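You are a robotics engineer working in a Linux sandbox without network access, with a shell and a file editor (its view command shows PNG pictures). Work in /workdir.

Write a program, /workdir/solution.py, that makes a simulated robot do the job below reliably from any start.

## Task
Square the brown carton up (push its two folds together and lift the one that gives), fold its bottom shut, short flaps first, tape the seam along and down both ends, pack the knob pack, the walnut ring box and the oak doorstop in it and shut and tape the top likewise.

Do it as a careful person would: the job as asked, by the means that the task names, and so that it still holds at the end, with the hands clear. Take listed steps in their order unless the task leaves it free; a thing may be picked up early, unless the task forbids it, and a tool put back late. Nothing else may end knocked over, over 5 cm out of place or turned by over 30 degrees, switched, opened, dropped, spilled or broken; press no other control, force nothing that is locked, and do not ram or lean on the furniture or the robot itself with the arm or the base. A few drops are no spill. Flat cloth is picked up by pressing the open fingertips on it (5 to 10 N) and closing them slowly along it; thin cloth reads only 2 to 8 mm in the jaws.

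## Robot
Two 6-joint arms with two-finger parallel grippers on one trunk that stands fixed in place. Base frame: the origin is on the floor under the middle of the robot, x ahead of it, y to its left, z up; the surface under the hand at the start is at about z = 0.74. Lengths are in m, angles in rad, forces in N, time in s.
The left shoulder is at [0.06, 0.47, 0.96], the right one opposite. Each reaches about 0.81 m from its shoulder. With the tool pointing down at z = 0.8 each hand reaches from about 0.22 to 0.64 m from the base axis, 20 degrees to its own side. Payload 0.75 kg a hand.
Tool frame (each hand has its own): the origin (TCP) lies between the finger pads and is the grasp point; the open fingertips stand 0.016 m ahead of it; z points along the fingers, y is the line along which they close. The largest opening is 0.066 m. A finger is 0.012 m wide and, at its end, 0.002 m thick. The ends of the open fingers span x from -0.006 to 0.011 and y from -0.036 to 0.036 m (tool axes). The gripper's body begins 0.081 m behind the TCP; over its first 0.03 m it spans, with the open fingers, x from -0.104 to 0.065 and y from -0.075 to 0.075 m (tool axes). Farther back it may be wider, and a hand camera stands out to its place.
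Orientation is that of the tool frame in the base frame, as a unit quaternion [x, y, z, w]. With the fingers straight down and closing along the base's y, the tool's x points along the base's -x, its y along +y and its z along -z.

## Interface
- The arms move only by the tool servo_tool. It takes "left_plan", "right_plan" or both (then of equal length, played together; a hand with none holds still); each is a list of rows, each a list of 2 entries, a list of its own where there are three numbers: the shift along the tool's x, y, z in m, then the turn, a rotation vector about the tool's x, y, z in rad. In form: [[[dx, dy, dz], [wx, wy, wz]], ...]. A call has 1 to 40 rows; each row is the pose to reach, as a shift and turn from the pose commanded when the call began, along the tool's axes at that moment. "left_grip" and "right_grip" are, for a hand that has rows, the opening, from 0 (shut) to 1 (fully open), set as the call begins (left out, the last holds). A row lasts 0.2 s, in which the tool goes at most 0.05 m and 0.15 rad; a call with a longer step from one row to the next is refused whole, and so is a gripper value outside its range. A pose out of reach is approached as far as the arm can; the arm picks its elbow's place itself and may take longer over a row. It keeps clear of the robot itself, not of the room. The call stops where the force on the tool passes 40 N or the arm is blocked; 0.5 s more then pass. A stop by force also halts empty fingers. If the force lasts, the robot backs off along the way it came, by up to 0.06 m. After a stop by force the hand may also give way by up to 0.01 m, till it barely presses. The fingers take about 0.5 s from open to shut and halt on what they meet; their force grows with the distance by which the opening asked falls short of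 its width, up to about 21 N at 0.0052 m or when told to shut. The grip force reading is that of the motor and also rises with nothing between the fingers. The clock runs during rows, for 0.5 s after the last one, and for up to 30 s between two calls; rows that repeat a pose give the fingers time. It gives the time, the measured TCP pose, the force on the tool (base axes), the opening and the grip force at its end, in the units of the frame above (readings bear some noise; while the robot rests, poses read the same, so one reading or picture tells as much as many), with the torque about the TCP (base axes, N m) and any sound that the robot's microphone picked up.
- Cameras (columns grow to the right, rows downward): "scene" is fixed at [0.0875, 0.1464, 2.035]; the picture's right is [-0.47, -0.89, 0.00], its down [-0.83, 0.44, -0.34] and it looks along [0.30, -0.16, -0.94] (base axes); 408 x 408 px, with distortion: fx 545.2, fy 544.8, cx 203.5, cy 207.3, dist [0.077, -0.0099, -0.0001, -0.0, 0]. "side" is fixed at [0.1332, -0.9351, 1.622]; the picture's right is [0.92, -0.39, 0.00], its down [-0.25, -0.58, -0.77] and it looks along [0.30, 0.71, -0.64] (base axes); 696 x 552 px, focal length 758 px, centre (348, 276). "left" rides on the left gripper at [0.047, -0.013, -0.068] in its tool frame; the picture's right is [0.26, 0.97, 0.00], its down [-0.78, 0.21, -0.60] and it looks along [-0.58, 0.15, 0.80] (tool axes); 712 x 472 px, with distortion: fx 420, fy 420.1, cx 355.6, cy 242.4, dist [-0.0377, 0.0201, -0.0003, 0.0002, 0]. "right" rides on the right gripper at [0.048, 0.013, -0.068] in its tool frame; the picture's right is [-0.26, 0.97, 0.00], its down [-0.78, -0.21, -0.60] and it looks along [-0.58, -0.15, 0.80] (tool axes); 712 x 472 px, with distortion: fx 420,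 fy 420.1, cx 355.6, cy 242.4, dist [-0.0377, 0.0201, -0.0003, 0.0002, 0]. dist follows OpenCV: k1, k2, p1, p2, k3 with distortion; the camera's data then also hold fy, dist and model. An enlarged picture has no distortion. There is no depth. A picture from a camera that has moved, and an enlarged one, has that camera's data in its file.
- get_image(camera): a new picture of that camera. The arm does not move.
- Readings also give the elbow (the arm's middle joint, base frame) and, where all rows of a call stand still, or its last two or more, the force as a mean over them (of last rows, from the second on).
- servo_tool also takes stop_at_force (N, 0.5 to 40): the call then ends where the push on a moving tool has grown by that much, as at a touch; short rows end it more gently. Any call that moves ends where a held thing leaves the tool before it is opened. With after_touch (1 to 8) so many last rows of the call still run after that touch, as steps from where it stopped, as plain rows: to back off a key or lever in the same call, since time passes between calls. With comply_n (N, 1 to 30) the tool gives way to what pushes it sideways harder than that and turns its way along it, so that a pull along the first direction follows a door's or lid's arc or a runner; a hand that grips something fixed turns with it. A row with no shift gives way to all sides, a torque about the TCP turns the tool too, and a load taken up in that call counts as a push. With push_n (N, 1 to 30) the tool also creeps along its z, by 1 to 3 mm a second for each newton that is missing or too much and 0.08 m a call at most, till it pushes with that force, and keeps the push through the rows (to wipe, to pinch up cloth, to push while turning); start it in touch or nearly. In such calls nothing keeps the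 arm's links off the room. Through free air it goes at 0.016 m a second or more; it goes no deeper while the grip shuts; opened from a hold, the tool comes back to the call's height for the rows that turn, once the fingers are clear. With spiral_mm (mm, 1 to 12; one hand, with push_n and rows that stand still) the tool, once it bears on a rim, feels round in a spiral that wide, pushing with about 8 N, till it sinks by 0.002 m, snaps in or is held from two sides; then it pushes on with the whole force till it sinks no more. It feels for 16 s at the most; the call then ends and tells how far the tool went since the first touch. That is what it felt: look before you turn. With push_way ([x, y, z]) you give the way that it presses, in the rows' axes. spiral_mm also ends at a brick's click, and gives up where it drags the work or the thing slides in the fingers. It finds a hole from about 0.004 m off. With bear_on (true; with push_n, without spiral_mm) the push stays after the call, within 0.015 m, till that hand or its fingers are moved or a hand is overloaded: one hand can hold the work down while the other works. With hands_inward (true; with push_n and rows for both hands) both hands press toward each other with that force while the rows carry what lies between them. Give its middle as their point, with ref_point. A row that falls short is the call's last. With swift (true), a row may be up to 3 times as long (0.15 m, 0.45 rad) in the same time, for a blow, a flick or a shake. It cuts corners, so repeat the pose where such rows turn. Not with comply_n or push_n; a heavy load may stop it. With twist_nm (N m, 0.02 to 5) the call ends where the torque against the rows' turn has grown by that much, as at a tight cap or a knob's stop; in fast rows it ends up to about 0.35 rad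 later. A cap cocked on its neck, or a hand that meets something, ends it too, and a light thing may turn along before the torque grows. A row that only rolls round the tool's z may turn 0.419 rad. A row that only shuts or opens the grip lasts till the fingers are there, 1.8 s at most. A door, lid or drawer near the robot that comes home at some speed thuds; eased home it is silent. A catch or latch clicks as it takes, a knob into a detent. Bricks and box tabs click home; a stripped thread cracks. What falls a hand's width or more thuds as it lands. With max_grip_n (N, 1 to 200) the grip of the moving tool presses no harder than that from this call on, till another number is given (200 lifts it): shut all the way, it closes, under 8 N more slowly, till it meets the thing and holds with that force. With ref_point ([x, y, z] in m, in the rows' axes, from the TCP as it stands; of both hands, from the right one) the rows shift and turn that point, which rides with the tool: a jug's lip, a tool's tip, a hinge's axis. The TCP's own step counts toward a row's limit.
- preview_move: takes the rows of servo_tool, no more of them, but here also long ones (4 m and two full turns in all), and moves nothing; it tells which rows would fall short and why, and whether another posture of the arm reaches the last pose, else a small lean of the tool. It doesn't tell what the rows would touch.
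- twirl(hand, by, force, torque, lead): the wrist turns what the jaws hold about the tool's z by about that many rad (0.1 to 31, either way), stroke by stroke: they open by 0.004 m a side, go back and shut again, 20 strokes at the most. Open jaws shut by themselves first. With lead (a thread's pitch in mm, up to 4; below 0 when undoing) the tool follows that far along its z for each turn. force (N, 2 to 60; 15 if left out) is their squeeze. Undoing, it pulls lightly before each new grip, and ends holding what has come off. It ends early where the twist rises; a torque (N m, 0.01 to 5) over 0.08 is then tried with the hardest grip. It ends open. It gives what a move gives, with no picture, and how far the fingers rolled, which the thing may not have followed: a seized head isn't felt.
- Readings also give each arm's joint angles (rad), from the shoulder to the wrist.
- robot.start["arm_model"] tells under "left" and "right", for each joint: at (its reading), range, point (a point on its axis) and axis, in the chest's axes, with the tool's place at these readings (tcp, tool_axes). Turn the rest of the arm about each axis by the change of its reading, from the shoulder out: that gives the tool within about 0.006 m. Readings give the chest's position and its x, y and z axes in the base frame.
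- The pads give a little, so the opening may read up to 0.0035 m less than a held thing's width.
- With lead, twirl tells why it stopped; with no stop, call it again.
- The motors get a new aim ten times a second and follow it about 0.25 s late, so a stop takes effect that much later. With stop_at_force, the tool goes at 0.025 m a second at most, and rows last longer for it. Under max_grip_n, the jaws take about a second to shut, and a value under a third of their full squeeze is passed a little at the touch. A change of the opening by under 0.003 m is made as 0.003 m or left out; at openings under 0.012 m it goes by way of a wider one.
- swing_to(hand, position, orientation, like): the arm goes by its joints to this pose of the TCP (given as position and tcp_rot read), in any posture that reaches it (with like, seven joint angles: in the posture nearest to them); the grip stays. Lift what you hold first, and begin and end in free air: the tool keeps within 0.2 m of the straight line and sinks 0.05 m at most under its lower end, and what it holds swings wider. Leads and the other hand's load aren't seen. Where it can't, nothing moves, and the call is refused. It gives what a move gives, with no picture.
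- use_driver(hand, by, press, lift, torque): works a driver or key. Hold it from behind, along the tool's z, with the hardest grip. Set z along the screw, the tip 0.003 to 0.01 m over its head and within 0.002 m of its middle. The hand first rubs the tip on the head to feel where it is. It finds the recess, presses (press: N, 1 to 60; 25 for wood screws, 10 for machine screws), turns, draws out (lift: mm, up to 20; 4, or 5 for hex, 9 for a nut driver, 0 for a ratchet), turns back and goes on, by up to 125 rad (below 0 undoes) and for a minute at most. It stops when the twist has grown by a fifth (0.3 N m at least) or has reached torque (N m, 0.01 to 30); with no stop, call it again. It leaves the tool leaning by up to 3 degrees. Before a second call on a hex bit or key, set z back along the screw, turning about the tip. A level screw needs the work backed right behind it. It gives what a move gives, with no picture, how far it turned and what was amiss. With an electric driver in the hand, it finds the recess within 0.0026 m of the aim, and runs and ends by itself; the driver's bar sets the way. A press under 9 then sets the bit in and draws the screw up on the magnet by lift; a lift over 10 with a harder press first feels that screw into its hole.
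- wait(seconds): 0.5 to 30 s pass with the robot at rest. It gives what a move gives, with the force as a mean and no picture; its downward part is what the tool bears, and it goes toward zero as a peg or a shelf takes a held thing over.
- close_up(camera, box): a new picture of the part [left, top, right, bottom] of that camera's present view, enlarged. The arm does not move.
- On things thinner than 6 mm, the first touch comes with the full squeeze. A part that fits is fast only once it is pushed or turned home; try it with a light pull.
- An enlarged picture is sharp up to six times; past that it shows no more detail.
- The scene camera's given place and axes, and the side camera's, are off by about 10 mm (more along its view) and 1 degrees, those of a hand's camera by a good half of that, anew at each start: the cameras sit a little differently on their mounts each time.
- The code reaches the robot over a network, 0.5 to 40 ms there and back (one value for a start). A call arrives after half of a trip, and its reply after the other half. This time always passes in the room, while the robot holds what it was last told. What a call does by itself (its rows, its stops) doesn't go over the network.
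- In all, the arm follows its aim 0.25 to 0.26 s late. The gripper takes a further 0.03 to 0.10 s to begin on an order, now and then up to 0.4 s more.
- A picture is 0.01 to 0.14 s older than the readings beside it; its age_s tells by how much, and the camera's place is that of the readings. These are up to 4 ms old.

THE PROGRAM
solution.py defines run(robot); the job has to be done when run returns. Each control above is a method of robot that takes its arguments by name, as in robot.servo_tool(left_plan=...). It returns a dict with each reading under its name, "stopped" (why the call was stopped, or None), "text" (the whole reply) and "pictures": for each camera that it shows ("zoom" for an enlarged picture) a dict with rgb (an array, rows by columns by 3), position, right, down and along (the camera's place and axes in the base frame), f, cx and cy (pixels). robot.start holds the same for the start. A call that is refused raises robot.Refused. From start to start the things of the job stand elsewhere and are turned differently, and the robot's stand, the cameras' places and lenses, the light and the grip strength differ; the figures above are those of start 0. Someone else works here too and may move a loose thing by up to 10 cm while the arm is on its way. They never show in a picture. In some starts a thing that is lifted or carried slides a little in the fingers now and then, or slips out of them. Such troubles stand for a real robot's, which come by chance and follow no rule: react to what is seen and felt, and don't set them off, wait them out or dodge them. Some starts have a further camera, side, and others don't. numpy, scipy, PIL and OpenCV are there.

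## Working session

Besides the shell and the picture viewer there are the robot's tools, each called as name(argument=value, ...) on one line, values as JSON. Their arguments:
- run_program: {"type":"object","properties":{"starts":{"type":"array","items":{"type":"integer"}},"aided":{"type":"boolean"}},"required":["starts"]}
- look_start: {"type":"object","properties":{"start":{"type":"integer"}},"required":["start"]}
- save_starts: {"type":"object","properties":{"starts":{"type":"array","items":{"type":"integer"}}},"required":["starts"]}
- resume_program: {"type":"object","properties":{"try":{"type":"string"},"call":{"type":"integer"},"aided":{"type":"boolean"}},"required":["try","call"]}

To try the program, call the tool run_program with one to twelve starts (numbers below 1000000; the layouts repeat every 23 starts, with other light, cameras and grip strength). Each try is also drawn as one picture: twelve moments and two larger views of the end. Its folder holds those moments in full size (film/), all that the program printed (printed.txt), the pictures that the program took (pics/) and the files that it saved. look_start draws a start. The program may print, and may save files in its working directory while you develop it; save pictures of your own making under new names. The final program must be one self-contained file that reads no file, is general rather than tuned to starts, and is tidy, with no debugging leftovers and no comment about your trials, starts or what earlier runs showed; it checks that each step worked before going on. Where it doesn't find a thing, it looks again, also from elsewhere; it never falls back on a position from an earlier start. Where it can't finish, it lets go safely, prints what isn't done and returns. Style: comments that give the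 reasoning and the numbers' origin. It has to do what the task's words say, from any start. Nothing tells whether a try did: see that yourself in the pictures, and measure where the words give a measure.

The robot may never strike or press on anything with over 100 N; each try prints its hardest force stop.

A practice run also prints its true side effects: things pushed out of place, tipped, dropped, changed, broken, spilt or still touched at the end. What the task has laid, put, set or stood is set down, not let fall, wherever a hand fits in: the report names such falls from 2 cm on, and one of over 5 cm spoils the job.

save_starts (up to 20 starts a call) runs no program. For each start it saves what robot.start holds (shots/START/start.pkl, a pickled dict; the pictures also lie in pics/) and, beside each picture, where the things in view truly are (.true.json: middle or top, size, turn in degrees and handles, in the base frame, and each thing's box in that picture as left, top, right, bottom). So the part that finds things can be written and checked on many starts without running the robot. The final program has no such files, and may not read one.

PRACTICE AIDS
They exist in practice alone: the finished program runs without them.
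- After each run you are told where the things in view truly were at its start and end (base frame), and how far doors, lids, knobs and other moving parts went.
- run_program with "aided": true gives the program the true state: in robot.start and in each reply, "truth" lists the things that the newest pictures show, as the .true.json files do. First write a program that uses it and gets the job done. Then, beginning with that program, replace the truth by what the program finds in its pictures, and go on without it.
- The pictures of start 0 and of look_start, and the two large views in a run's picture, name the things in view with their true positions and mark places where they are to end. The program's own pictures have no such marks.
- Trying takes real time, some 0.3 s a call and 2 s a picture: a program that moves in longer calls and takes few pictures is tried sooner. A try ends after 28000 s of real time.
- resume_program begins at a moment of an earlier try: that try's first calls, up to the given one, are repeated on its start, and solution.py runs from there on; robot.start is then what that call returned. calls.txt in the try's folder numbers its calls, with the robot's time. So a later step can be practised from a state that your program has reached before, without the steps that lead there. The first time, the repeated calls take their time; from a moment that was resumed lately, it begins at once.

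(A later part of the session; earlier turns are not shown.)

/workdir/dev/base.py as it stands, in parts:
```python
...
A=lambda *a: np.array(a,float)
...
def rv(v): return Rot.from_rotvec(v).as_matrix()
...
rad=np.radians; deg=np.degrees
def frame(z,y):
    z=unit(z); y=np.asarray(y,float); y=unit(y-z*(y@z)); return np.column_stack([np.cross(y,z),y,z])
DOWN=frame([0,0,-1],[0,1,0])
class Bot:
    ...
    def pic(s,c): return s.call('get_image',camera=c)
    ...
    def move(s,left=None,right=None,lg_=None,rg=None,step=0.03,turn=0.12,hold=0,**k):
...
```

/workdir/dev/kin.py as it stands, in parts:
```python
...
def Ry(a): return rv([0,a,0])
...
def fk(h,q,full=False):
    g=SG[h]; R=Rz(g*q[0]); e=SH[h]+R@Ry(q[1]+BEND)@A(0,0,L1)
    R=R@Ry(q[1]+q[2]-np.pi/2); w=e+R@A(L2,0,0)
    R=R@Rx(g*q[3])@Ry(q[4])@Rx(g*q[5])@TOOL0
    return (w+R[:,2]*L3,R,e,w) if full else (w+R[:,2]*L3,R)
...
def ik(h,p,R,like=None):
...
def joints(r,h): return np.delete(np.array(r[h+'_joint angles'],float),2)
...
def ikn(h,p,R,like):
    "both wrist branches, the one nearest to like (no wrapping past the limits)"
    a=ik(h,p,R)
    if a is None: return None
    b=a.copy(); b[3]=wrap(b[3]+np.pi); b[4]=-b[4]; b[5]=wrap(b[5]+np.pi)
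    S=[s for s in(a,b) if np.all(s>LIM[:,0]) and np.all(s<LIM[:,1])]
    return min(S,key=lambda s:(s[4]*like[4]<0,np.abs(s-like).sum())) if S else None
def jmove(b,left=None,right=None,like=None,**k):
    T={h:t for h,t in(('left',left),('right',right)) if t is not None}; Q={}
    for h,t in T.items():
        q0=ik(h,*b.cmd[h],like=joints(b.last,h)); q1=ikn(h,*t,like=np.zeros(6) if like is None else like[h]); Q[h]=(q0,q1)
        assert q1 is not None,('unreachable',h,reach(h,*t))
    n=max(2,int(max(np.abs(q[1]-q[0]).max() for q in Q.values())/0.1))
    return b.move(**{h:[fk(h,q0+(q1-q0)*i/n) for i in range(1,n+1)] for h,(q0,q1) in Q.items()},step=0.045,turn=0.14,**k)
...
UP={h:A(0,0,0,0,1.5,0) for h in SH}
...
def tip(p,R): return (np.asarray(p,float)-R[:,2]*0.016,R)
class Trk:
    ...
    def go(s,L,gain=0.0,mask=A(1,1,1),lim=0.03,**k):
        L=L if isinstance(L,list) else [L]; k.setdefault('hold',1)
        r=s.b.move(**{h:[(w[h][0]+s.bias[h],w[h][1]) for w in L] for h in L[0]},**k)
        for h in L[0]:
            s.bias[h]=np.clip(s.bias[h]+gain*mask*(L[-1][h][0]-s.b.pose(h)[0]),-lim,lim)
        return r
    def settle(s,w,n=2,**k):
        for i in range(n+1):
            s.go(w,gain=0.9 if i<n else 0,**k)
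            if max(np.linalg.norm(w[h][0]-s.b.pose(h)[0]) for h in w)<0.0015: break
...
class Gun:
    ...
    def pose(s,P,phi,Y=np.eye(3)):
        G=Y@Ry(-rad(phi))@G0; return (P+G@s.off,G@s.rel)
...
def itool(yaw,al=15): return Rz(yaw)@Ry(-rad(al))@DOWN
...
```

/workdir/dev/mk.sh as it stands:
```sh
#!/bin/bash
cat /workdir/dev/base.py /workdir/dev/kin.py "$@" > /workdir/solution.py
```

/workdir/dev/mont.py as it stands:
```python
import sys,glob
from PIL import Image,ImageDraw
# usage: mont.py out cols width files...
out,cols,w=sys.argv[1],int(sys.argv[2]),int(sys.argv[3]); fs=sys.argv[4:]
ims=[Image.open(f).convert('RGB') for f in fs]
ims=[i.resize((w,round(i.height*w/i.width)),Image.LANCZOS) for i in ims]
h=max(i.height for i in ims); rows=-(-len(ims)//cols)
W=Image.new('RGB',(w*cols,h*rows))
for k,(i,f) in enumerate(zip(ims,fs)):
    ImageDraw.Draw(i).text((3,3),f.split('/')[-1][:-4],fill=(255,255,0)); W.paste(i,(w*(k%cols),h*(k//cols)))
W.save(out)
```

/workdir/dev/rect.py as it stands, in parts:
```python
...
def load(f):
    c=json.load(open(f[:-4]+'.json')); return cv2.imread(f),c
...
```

View /workdir/dev/m.png

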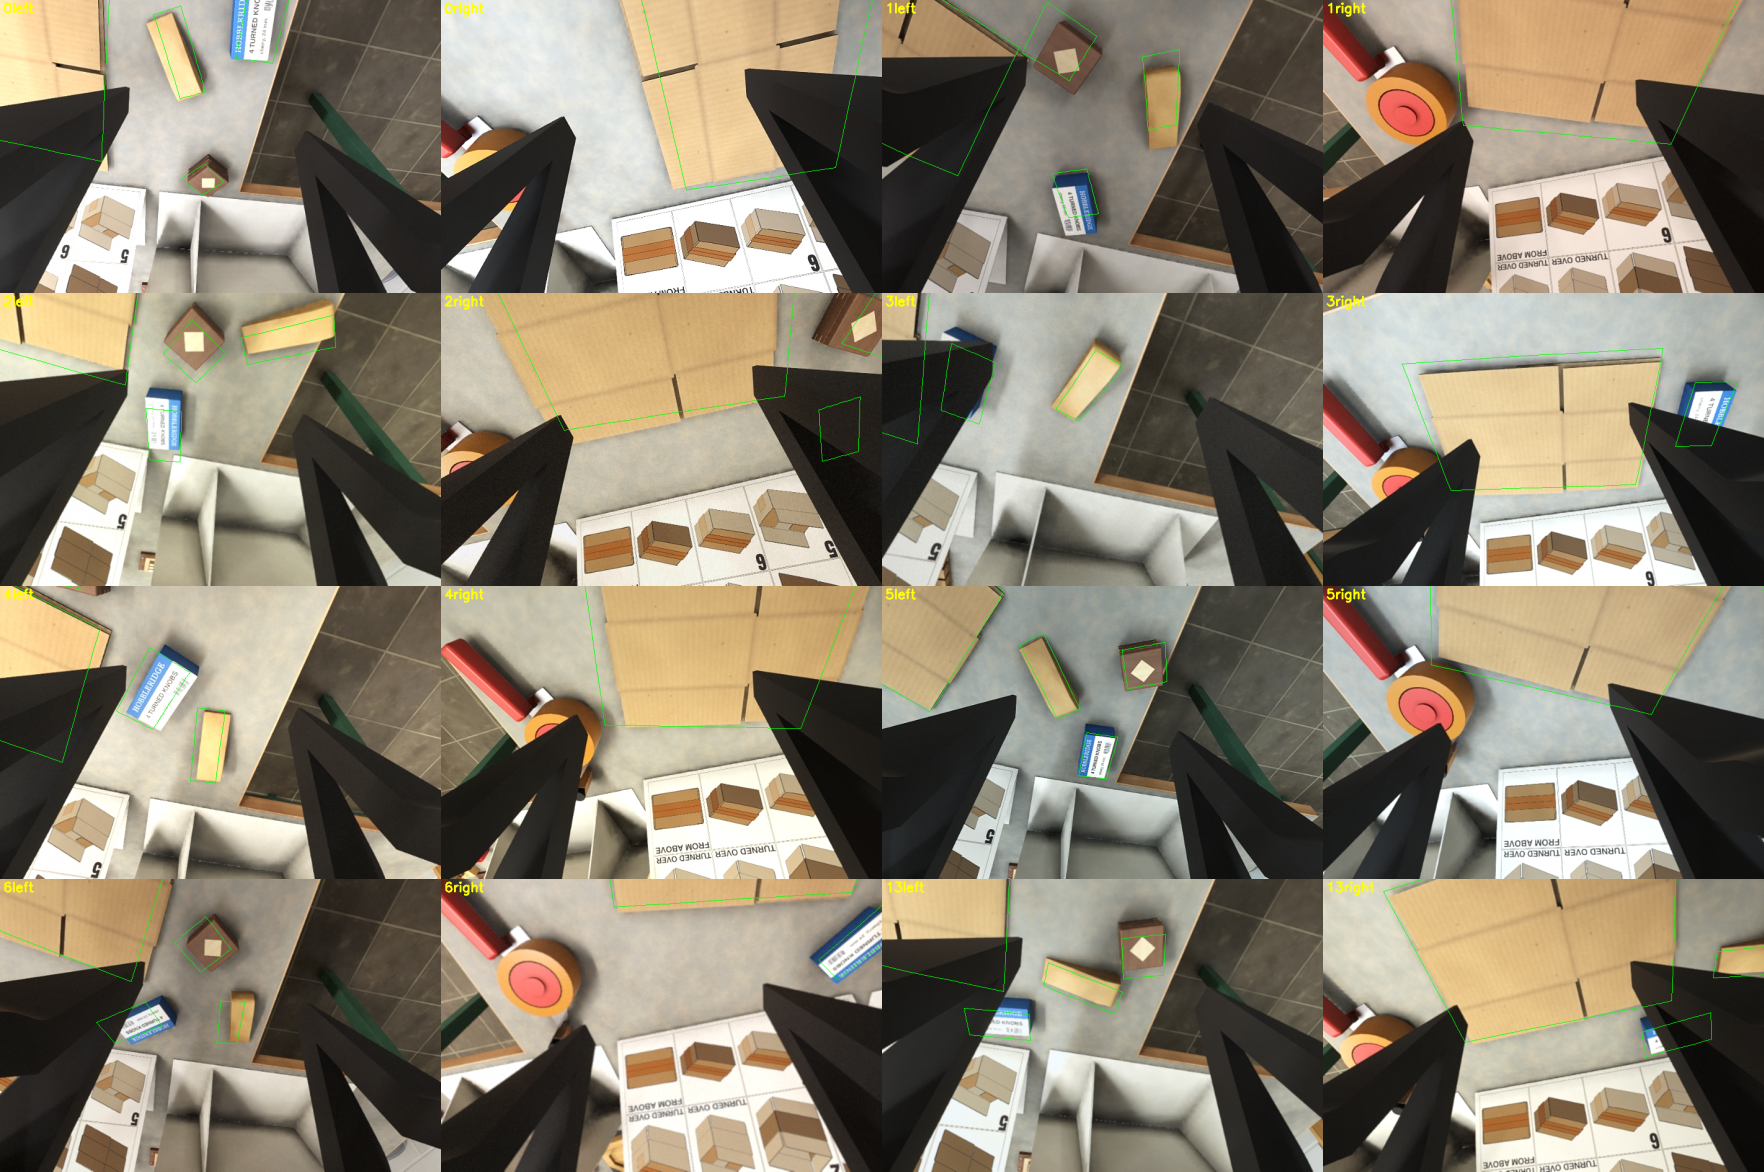

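```bash
cd /workdir; cat > dev/e46.py <<'E'
def run(robot):
    b=Bot(robot); b.pic('left')
    jmove(b,right=(A(0.3,-0.5,1.1),DOWN),like=UP)
    name='knob pack'
    if not b.T(name): b.pic('scene')
    t=b.T(name); c=A(*t['centre']); y=rad(t['yaw']); ty=(y+rad(45))%np.pi-rad(45)-0.0
    if ty>rad(110): ty-=np.pi
    R=itool(ty,10); g=A(c[0],c[1],0.752)
    jmove(b,left=tip(g+A(0,0,0.14),R),like=UP,lg_=1)
    T=Trk(b); T.settle({'left':tip(g+A(0,0,0.045),R)},1); T.settle({'left':tip(g,R)},1,step=0.012)
    b.move(left=b.cmd['left'],lg_=0,hold=3); T.go({'left':tip(g+A(0,0,0.25),R)})
    rng=np.random.default_rng(1); D=[]
    def ok(q):
        p,R=fk('left',q); P=p+np.array([[0,0,.04],[.05,0,.03],[-.05,0,.03],[-.125,0,-.1],[0,.085,-.09],[0,-.085,-.09],[0,0,-.22]])@R.T
        return P[:,2].min()>0.87 and P[:,0].max()<0.6 and P[:,0].min()>0.16 and P[:,1].min()>-0.2 and P[:,1].max()<0.42
    q0=joints(b.last,'left')
    while len(D)<45:
        z=rv(rng.normal(0,0.7,3)*A(1,1,0))@A(0,0,-1)
        if z[2]>0.1: continue
        R=frame(z,rng.normal(size=3)); p=A(rng.uniform(.28,.5),rng.uniform(-.12,.25),rng.uniform(.9,1.0))
        q=ikn('left',p,R,A(0,0,0,0,rng.choice([1,1,-1]),0))
        if q is None or np.abs(q-q0).max()>2.2 or not all(ok(q0+(q-q0)*f) for f in np.linspace(0,1,20)) or np.abs(q[[3,5]]).max()>2.9 or q[4]<-1.7 or q[4]>2.1: continue
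        n=int(np.abs(q-q0).max()/0.1)+2
        r=b.move(left=[fk('left',q0+(q-q0)*i/n) for i in range(1,n+1)],step=0.045,turn=0.14,hold=2); q0=ik('left',*b.cmd['left'],like=joints(b.last,'left'))
        t=b.T(name); D.append((joints(b.last,'left'),b.pose('left'),t,b.cmd['left'],b.last['left_grip_width']))
        if r['stopped']: break
    pickle.dump(D,open('cal.pkl','wb')); print(len(D),D[-1][2])
E
dev/mk.sh dev/e46.py
```

```text
(no output)
```

run_program(starts=[1,2,4], aided=true)

```text
start 1: the program crashed; ended at 3 s after 2 calls; force stops 0; side effects: none; picture: runs/063_start1/film.png
truly, at the start (base frame, m): brown carton middle [0.457, -0.094, 0.742], turned -110.0 degrees; knob pack middle [0.571, 0.137, 0.756], turned 24.0 degrees; brown carton inside top [0.417, -0.079, 0.808], turned -110.0 degrees; walnut ring box middle [0.362, 0.078, 0.759], turned 71.0 degrees; oak doorstop middle [0.395, 0.205, 0.757], turned -154.0 degrees; brown carton back bottom flap middle [0.335, -0.187, 0.75], turned to 0.0 degrees (shut 90.0, open 0.0); brown carton back wall middle [0.412, -0.216, 0.75], turned to 178.0 degrees (shut 90.0, open 0.0); brown carton right bottom flap middle [0.329, -0.217, 0.744], turned to -0.0 degrees (shut 90.0, open 0.0); brown carton right wall middle [0.401, -0.244, 0.744], turned to 2.0 degrees (shut 90.0, open 0.0); brown carton left bottom flap middle [0.394, -0.039, 0.748], turned to 0.0 degrees (shut 90.0, open 0.0); brown carton back top flap middle [0.488, -0.244, 0.75], turned to 0.0 degrees (shut 90.0, open 0.0); brown carton front bottom flap middle [0.38, -0.066, 0.742], turned to 0.0 degrees (shut 90.0, open 0.0); brown carton right top flap middle [0.474, -0.271, 0.744], turned to -0.0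 degrees (shut 90.0, open 0.0); brown carton left wall middle [0.467, -0.066, 0.748], turned to 2.0 degrees (shut 90.0, open 0.0); brown carton front top flap middle [0.533, -0.122, 0.742], turned to 0.0 degrees (shut 90.0, open 0.0); brown carton left top flap middle [0.54, -0.092, 0.748], turned to 0.0 degrees (shut 90.0, open 0.0)
truly, at the end (base frame, m): brown carton middle [0.457, -0.094, 0.742], turned -110.0 degrees; knob pack middle [0.571, 0.137, 0.756], turned 24.0 degrees; brown carton inside top [0.417, -0.079, 0.808], turned -110.0 degrees; walnut ring box middle [0.362, 0.078, 0.759], turned 71.0 degrees; oak doorstop middle [0.395, 0.205, 0.757], turned -154.0 degrees; brown carton left bottom flap middle [0.394, -0.039, 0.748], turned to 0.0 degrees (shut 90.0, open 0.0); brown carton front bottom flap middle [0.38, -0.066, 0.742], turned to 0.0 degrees (shut 90.0, open 0.0); brown carton left wall middle [0.467, -0.066, 0.748], turned to 2.0 degrees (shut 90.0, open 0.0); red tape gun middle [0.425, -0.424, 0.769], turned 10.0 degrees; brown carton left top flap middle [0.54, -0.092, 0.748], turned to 0.0 degrees (shut 90.0, open 0.0); brown carton back bottom flap middle [0.335, -0.187, 0.75], turned to 0.0 degrees (shut 90.0, open 0.0); brown carton front top flap middle [0.533, -0.122, 0.742], turned to 0.0 degrees (shut 90.0, open 0.0); brown carton right bottom flap middle [0.329, -0.217, 0.744], turned to -0.0 degrees (shut 90.0, open 0.0); brown carton back wall middle [0.412, -0.216, 0.75], turned to 178.0 degrees (shut 90.0, open 0.0); brown carton right wall middle [0.401, -0.244, 0.744], turned to 2.0 degrees (shut 90.0, open 0.0)
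truly, parts that move: brown carton back bottom flap turns from 90 (shut) to 0 (open) degrees: 0 at the start, 0 to 0 on the way, 0 at the end; brown carton back wall turns from 90 (shut) to 0 (open) degrees: 178 at the start, 178 to 178 on the way, 178 at the end; brown carton right bottom flap turns from 90 (shut) to 0 (open) degrees: -0 at the start, -0 to -0 on the way, -0 at the end; brown carton right wall turns from 90 (shut) to 0 (open) degrees: 2 at the start, 2 to 2 on the way, 2 at the end; brown carton left bottom flap turns from 90 (shut) to 0 (open) degrees: 0 at the start, 0 to 0 on the way, 0 at the end; brown carton back top flap turns from 90 (shut) to 0 (open) degrees: 0 at the start, 0 to 0 on the way, 0 at the end; brown carton front bottom flap turns from 90 (shut) to 0 (open) degrees: 0 at the start, 0 to 0 on the way, 0 at the end; brown carton right top flap turns from 90 (shut) to 0 (open) degrees: -0 at the start, -0 to -0 on the way, -0 at the end
Traceback (most recent call last):
  File "solution.py", line 314, in run
    jmove(b,left=tip(g+A(0,0,0.14),R),like=UP,lg_=1)
    ~~~~~^^^^^^^^^^^^^^^^^^^^^^^^^^^^^^^^^^^^^^^^^^^
  File "solution.py", line 131, in jmove
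    assert q1 is not None,('unreachable',h,reach(h,*t))
           ^^^^^^^^^^^^^^
AssertionError: ('unreachable', 'left', np.float64(0.6078213514478155))

start 2: the program crashed; ended at 3 s after 2 calls; force stops 0; side effects: none; picture: runs/063_start2/film.png
truly, at the start (base frame, m): brown carton middle [0.352, -0.09, 0.742], turned -94.0 degrees; knob pack middle [0.533, 0.064, 0.756], turned 8.0 degrees; brown carton inside top [0.31, -0.087, 0.808], turned -94.0 degrees; walnut ring box middle [0.395, 0.084, 0.759], turned -30.0 degrees; oak doorstop middle [0.358, 0.196, 0.757], turned 122.0 degrees; brown carton left wall middle [0.354, -0.06, 0.748], turned to 2.0 degrees (shut 90.0, open 0.0); brown carton back wall middle [0.343, -0.219, 0.75], turned to 178.0 degrees (shut 90.0, open 0.0); brown carton left bottom flap middle [0.277, -0.054, 0.748], turned to 0.0 degrees (shut 90.0, open 0.0); brown carton front bottom flap middle [0.271, -0.084, 0.742], turned to 0.0 degrees (shut 90.0, open 0.0); brown carton back bottom flap middle [0.261, -0.214, 0.75], turned to 0.0 degrees (shut 90.0, open 0.0); brown carton left top flap middle [0.431, -0.065, 0.748], turned to 0.0 degrees (shut 90.0, open 0.0); brown carton front top flap middle [0.433, -0.096, 0.742], turned to 0.0 degrees (shut 90.0, open 0.0); brown carton right wall middle [0.34, -0.25, 0.744], turned to 2.0 degrees (shut 90.0, open 0.0); brown carton back top flap middle [0.424, -0.225, 0.75], turned to 0.0 degrees (shut 90.0, open 0.0); brown carton right bottom flap middle [0.263, -0.244, 0.744], turned to -0.0 degrees (shut 90.0, open 0.0); brown carton right top flap middle [0.418, -0.255, 0.744], turned to -0.0 degrees (shut 90.0, open 0.0)
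truly, at the end (base frame, m): brown carton middle [0.352, -0.09, 0.742], turned -94.0 degrees; knob pack middle [0.533, 0.064, 0.756], turned 8.0 degrees; brown carton inside top [0.31, -0.087, 0.808], turned -94.0 degrees; walnut ring box middle [0.395, 0.084, 0.759], turned -30.0 degrees; oak doorstop middle [0.358, 0.196, 0.757], turned 122.0 degrees; brown carton left wall middle [0.354, -0.06, 0.748], turned to 2.0 degrees (shut 90.0, open 0.0); brown carton left bottom flap middle [0.277, -0.054, 0.748], turned to 0.0 degrees (shut 90.0, open 0.0); brown carton left top flap middle [0.431, -0.065, 0.748], turned to 0.0 degrees (shut 90.0, open 0.0); brown carton front bottom flap middle [0.271, -0.084, 0.742], turned to 0.0 degrees (shut 90.0, open 0.0); brown carton front top flap middle [0.433, -0.096, 0.742], turned to 0.0 degrees (shut 90.0, open 0.0); red tape gun middle [0.414, -0.452, 0.769], turned 17.0 degrees; brown carton back wall middle [0.343, -0.219, 0.75], turned to 178.0 degrees (shut 90.0, open 0.0); brown carton back bottom flap middle [0.261, -0.214, 0.75], turned to 0.0 degrees (shut 90.0, open 0.0); brown carton right wall middle [0.34, -0.25, 0.744], turned to 2.0 degrees (shut 90.0, open 0.0); brown carton back top flap middle [0.424, -0.225, 0.75], turned to 0.0 degrees (shut 90.0, open 0.0); brown carton right bottom flap middle [0.263, -0.244, 0.744], turned to -0.0 degrees (shut 90.0, open 0.0)
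truly, parts that move: brown carton left wall turns from 90 (shut) to 0 (open) degrees: 2 at the start, 2 to 2 on the way, 2 at the end; brown carton back wall turns from 90 (shut) to 0 (open) degrees: 178 at the start, 178 to 178 on the way, 178 at the end; brown carton left bottom flap turns from 90 (shut) to 0 (open) degrees: 0 at the start, 0 to 0 on the way, 0 at the end; brown carton front bottom flap turns from 90 (shut) to 0 (open) degrees: 0 at the start, 0 to 0 on the way, 0 at the end; brown carton back bottom flap turns from 90 (shut) to 0 (open) degrees: 0 at the start, 0 to 0 on the way, 0 at the end; brown carton left top flap turns from 90 (shut) to 0 (open) degrees: 0 at the start, 0 to 0 on the way, 0 at the end; brown carton front top flap turns from 90 (shut) to 0 (open) degrees: 0 at the start, 0 to 0 on the way, 0 at the end; brown carton right wall turns from 90 (shut) to 0 (open) degrees: 2 at the start, 2 to 2 on the way, 2 at the end
Traceback (most recent call last):
  File "solution.py", line 314, in run
    jmove(b,left=tip(g+A(0,0,0.14),R),like=UP,lg_=1)
    ~~~~~^^^^^^^^^^^^^^^^^^^^^^^^^^^^^^^^^^^^^^^^^^^
  File "solution.py", line 131, in jmove
    assert q1 is not None,('unreachable',h,reach(h,*t))
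           ^^^^^^^^^^^^^^
AssertionError: ('unreachable', 'left', np.float64(0.616417340677337))

start 4: the program ran to its end; ended at 202 s after 53 calls; force stops 0; side effects: parcel knobs is still touched; picture: runs/063_start4/film.png
truly, at the start (base frame, m): brown carton middle [0.466, -0.102, 0.742], turned -105.0 degrees; knob pack middle [0.434, 0.086, 0.756], turned 160.0 degrees; brown carton inside top [0.426, -0.091, 0.808], turned -105.0 degrees; walnut ring box middle [0.313, -0.013, 0.759], turned -89.0 degrees; oak doorstop middle [0.51, 0.171, 0.757], turned 7.0 degrees; brown carton back bottom flap middle [0.354, -0.206, 0.75], turned to 0.0 degrees (shut 90.0, open 0.0); brown carton back wall middle [0.432, -0.227, 0.75], turned to 178.0 degrees (shut 90.0, open 0.0); brown carton left bottom flap middle [0.4, -0.052, 0.748], turned to 0.0 degrees (shut 90.0, open 0.0); brown carton back top flap middle [0.511, -0.249, 0.75], turned to 0.0 degrees (shut 90.0, open 0.0); brown carton front bottom flap middle [0.388, -0.08, 0.742], turned to 0.0 degrees (shut 90.0, open 0.0); brown carton left wall middle [0.474, -0.073, 0.748], turned to 2.0 degrees (shut 90.0, open 0.0); brown carton front top flap middle [0.545, -0.123, 0.742], turned to 0.0 degrees (shut 90.0, open 0.0); brown carton left top flap middle [0.549, -0.093, 0.748], turned to 0.0 degrees (shut 90.0, open 0.0); red tape gun middle [0.458, -0.458, 0.769], turned 14.0 degrees; carton leaflet middle [0.751, -0.161, 0.873], turned -92.0 degrees
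truly, at the end (base frame, m): knob pack middle [0.365, 0.167, 0.987], turned 171.0 degrees; brown carton inside top [0.426, -0.091, 0.808], turned -105.0 degrees; walnut ring box middle [0.313, -0.013, 0.759], turned -89.0 degrees; oak doorstop middle [0.51, 0.171, 0.757], turned 7.0 degrees; brown carton left bottom flap middle [0.4, -0.052, 0.748], turned to 0.0 degrees (shut 90.0, open 0.0); brown carton front bottom flap middle [0.388, -0.08, 0.742], turned to 0.0 degrees (shut 90.0, open 0.0); brown carton left wall middle [0.474, -0.073, 0.748], turned to 2.0 degrees (shut 90.0, open 0.0); red tape gun middle [0.458, -0.458, 0.769], turned 14.0 degrees; brown carton left top flap middle [0.549, -0.093, 0.748], turned to 0.0 degrees (shut 90.0, open 0.0); brown carton front top flap middle [0.545, -0.123, 0.742], turned to 0.0 degrees (shut 90.0, open 0.0); brown carton back bottom flap middle [0.354, -0.206, 0.75], turned to 0.0 degrees (shut 90.0, open 0.0); brown carton right wall middle [0.424, -0.256, 0.744], turned to 2.0 degrees (shut 90.0, open 0.0)
truly, parts that move: brown carton back bottom flap turns from 90 (shut) to 0 (open) degrees: 0 at the start, 0 to 0 on the way, 0 at the end; brown carton back wall turns from 90 (shut) to 0 (open) degrees: 178 at the start, 178 to 178 on the way, 178 at the end; brown carton left bottom flap turns from 90 (shut) to 0 (open) degrees: 0 at the start, 0 to 0 on the way, 0 at the end; brown carton back top flap turns from 90 (shut) to 0 (open) degrees: 0 at the start, 0 to 0 on the way, 0 at the end; brown carton front bottom flap turns from 90 (shut) to 0 (open) degrees: 0 at the start, 0 to 0 on the way, 0 at the end; brown carton left wall turns from 90 (shut) to 0 (open) degrees: 2 at the start, 2 to 2 on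 the way, 2 at the end; brown carton front top flap turns from 90 (shut) to 0 (open) degrees: 0 at the start, 0 to 0 on the way, 0 at the end; brown carton left top flap turns from 90 (shut) to 0 (open) degrees: 0 at the start, 0 to 0 on the way, 0 at the end
45 {'name': 'knob pack', 'centre': [0.365, 0.167, 0.987], 'size': [0.095, 0.05, 0.032], 'yaw': 171.0, 'tilt': 38, 'foot_top_z': [0.941, 1.033]}
```

```bash
cd /workdir; cat > dev/fite.py <<'E'
exec(open('/workdir/dev/base.py').read()); exec(open('/workdir/dev/kin.py').read())
import sys
from scipy.optimize import least_squares
def run(f):
    D=pickle.load(open(f,'rb')); h='left'
    print('fk vs read',np.abs([fk(h,d[0])[0]-d[1][0] for d in D]).max(0)*1e3)
    def grav(q):
        # unit gravity torques: a mass at the hand, at the wrist, at the elbow
        out=[]
        for i in range(6):
            d=q.copy(); d[i]+=1e-5; a=fk(h,d,1); b=fk(h,q,1)
            out.append(-(0.6*((a[0]-0.11*a[1][:,2])[2]-(b[0]-0.11*b[1][:,2])[2])+0.6*(a[3][2]-b[3][2])+0.7*(a[2][2]-b[2][2]))/1e-5*9.81)
        return np.array(out)
    G=[grav(d[0]) for d in D]; sg=[np.sign(D[i][0]-D[i-1][0]) for i in range(len(D))]
    def model(x,i,use):
        q,(p,R),t=D[i][:3]; dq=np.zeros(6)
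        if 'off' in use: dq+=x[6:12]
        if 'sag' in use: dq+=x[12:18]*G[i]
        if 'lash' in use: dq+=x[18:24]*np.tanh(G[i]/0.03)
        if 'dir' in use: dq+=x[24:30]*sg[i]
        if 'gain' in use: dq+=x[30:36]*q
        if 'sin' in use: dq+=x[39:45]*np.sin(q)+x[45:51]*np.cos(q)
        a,B=fk(h,q+dq); a0,B0=fk(h,q); p=p+a-a0; R=B@B0.T@R
        if 'base' in use: p=p+x[36:39]
        return p+R@x[:3],R@rv(x[3:6])@R0
    t=D[0][2]; R0=np.diag([-1.,1,-1])@Ry(rad(10))
    def res(x,use,pr=1):
        o=[]
        for i,d in enumerate(D):
            c,R=model(x,i,use); t=d[2]; e=np.abs(R[2])@A(*t['size'])
            tl=deg(np.arccos(np.clip(R[2,2],-1,1)))
            dy=(deg(np.arctan2(R[1,0],R[0,0]))-t['yaw']+90)%180-90
            o+=[*(c-t['centre'])*1e3/0.4,(tl-t['tilt'])/0.4,dy*np.hypot(R[0,0],R[1,0])/0.4*(t['tilt']<60)]
        return np.r_[o,x[6:]/0.05*pr]
    for use in ([],['base'],['off'],['off','base'],['off','sag'],['off','lash'],['off','dir'],['off','gain'],['off','sin'],['off','sag','lash','base'],['off','sag','lash','dir','gain','base']):
        x0=np.zeros(51); x0[2]=0.01
        s=least_squares(res,x0,args=(use,)); r=s.fun[:5*len(D)].reshape(-1,5)*0.4
        print(use,'rms',np.round(r.std(0),2),'tool',np.round(s.x[:3]*1e3,1),np.round(deg(s.x[3:6]),1))
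        for k,sl in dict(off=6,sag=12,lash=18,dir=24,gain=30).items():
            if k in use: print('      ',k,np.round(deg(s.x[sl:sl+6]),2))
        if 'base' in use: print('       base',np.round(s.x[36:39]*1e3,1))
for f in sys.argv[1:]: run(f)
E
python3 dev/fite.py runs/063_start4/cal.pkl
```

```text
fk vs read [0.9312 0.7198 0.8648]
[] rms [3.34 4.39 2.7  1.51 0.82] tool [-3.7 -0.1 12.3] [-1.3  1.3  0. ]
['base'] rms [3.33 3.98 2.7  1.51 0.82] tool [-3.4  0.4  8.8] [-1.3  1.3  0. ]
       base [-2.3 -2.8 -4.1]
['off'] rms [0.82 0.97 0.86 0.53 0.35] tool [-2.3 -0.2 12.6] [-1.5  1.7  0.2]
       off [ 0.23 -0.61  1.16  0.83 -2.13  0.16]
['off', 'base'] rms [0.34 0.33 0.33 0.37 0.32] tool [-2.1  0.  13.4] [-1.3  1.7  0.5]
       off [-0.27 -0.05  0.36  0.76 -2.29 -0.06]
       base [-6.5  0.2  1. ]
['off', 'sag'] rms [0.66 0.94 0.55 0.5  0.4 ] tool [-2.3 -0.2 13.4] [-1.5  1.7  0.1]
       off [ 0.23 -1.26  1.36  0.8  -2.14  0.04]
       sag [-0.    0.07 -0.04  1.2  -0.1   0.  ]
['off', 'lash'] rms [0.76 0.92 0.86 0.5  0.39] tool [-2.4 -0.2 12.9] [-1.5  1.7  0.3]
       off [ 0.23 -0.33  0.58  0.82 -2.11  0.18]
       lash [ 0.   -0.33  0.58  0.18 -0.02  0.  ]
['off', 'dir'] rms [0.8  0.87 0.79 0.52 0.35] tool [-2.3 -0.2 12.8] [-1.4  1.7  0.1]
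       off [ 0.24 -0.67  1.19  0.81 -2.14  0.07]
       dir [ 0.04  0.04 -0.01 -0.09  0.04 -0.01]
['off', 'gain'] rms [0.81 0.73 0.43 0.5  0.34] tool [-2.2 -0.2 13.3] [-1.4  1.7  0.1]
       off [-0.08 -0.86  1.57  0.81 -2.27  0.02]
       gain [ 0.38  0.19 -0.18 -0.08  0.05 -0.03]
['off', 'sin'] rms [0.76 0.68 0.43 0.48 0.33] tool [-2.2 -0.1 13.6] [-1.5  1.7  0.1]
       off [-0.11 -1.97  1.87  0.69 -2.23  0.05]
['off', 'sag', 'lash', 'base'] rms [0.33 0.3  0.34 0.36 0.32] tool [-2.1  0.  13.2] [-1.3  1.7  0.5]
       off [-0.26 -0.1   0.13  0.75 -2.27 -0.08]
       sag [ 0.    0.01  0.04  0.16 -0.46  0.  ]
       lash [-0.   -0.1   0.13 -0.03  0.02 -0.  ]
       base [-6.2  0.   0.3]
['off', 'sag', 'lash', 'dir', 'gain', 'base'] rms [0.28 0.3  0.3  0.34 0.29] tool [-2.1  0.1 13.4] [-1.3  1.7  0.5]
       off [-0.19  0.13 -0.47  0.76 -2.27 -0.08]
       sag [-0.   -0.04  0.23  0.2  -0.5   0.  ]
       lash [-0.    0.13 -0.47 -0.05  0.01 -0.  ]
       dir [ 0.   -0.    0.03 -0.01  0.02 -0.03]
       gain [-0.1   0.3   0.17 -0.06  0.03 -0.03]
       base [-7.1  0.9  1. ]
```

```bash
cd /workdir
cat > dev/fitt.py <<'E'
exec(open('/workdir/dev/base.py').read()); exec(open('/workdir/dev/kin.py').read())
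D=pickle.load(open('/workdir/runs/063_start4/cal.pkl','rb')); h='left'
def lev(q):
    out=[]
    for i in range(6):
        d=q.copy(); d[i]+=1e-5; a=fk(h,d,1); b=fk(h,q,1)
        out.append([(a[0][2]-b[0][2])/1e-5,(a[3][2]-b[3][2])/1e-5,(a[2][2]-b[2][2])/1e-5,(a[1][2,0]-b[1][2,0])/1e-5])
    return np.array(out)
Q=np.array([ik(h,*d[1],like=d[0]) for d in D]); C=np.array([ik(h,*d[3],like=d[0]) for d in D]); L=np.array([lev(q) for q in Q])
print('ik(read)-joints',deg(np.mean(Q-[d[0] for d in D],0)),deg(np.std(Q-[d[0] for d in D],0)))
E=(Q-C)[1:]; S=np.sign(np.diff(C,axis=0)); L=L[1:]
for j in range(6):
    X=np.column_stack([S[:,j],L[:,j],np.ones(len(S))]); x=np.linalg.lstsq(X,E[:,j],rcond=1e-6)[0]
    print(j,'std',E[:,j].std().round(4),'coef',x,'res',(E[:,j]-X@x).std().round(4))
    print('   ',np.round(E[:16,j]*S[:16,j]*1e3).astype(int))
print(np.round([ (d[1][0]-d[3][0])*1e3 for d in D[:12]],1).T)
import pickle; s=pickle.load(open('/workdir/shots/4/start.pkl','rb')); q=joints(s,'left'); print((fk(h,q+rad([-0.27,-0.05,0.36,0.76,-2.29,0]))[0]-fk(h,q)[0])*1e3+A(-6.5,0.2,1))
m=s['arm_model']['left']; print(fk(h,joints(s,'left'))[0]-s['left_position'], A(*m['tcp'])+s['chest position']-s['left_position'])
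E
python3 dev/fitt.py
```

```text
ik(read)-joints [-0.002  -0.0836  0.1127 -0.0167 -0.0395  0.0729] [0.0352 0.0496 0.0788 0.1219 0.0918 0.1225]
0 std 0.0051 coef [-0.004   0.      0.      0.     -0.     -0.0008] res 0.0031
    [-2 -2 -7  0 -9 -3 -5 -3  1 -4 -2 -2 -4 -2 -4 -3]
1 std 0.0091 coef [-0.0081 -0.0101  0.0962 -0.1484 -0.0009  0.0168] res 0.0054
    [-15 -11 -20  19 -14  -6 -11   4   2 -23 -11  -6 -11 -10  -7   1]
2 std 0.011 coef [-0.0061 -0.0387  0.0011 -0.      0.0046 -0.011 ] res 0.0089
    [ -4 -19 -10  37 -10  -8 -15  -4  13 -11 -19 -10  -2   3  -7   1]
3 std 0.0152 coef [-0.0039  0.0112  0.      0.     -0.0003 -0.001 ] res 0.0147
    [ -2   2  -7  -3  -5 -10  -2  -8   9   6  -4   1   2   4  -1  -8]
4 std 0.0058 coef [-0.0019 -0.0177 -0.      0.     -0.0008 -0.0009] res 0.0052
    [  3 -11  -3  12   4  -8 -11 -13  11  -8   0  -5   4   4  -4   4]
5 std 0.0156 coef [-0.0062  0.     -0.      0.      0.0001  0.0035] res 0.0144
    [-15  -6   1   9  -3  -8  -6  -5  10  -3   4  -3  -5  -3  -2   0]
[[ -1.6   1.1  -2.4   4.1   1.7   3.2   0.3  -2.2   0.7   0.9   0.3  -0.9]
 [ -3.1  -0.9   0.3  -0.2  -1.8  -0.5   4.7  -0.1   2.2   0.5  -3.1   5.1]
 [  4.4  -5.1  -0.   -7.4  -0.   -3.6  -0.6  -8.3  -2.5   1.9  -5.7 -13.3]]
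[-2.9461 -5.1487 -0.4887]
[ 0.0004 -0.0002  0.0004] [-0.0002  0.0001  0.0001]
```

```bash
cd /workdir
ls runs/049_start13/pics | grep png; python3 dev/mont.py dev/m.png 3 600 $(ls runs/049_start13/pics/*.png | grep -v /000_ | head -6)
```

```text
126_scene.png
133_side.png
134_right.png
136_scene.png
139_side.png
140_scene.png
145_side.png
```

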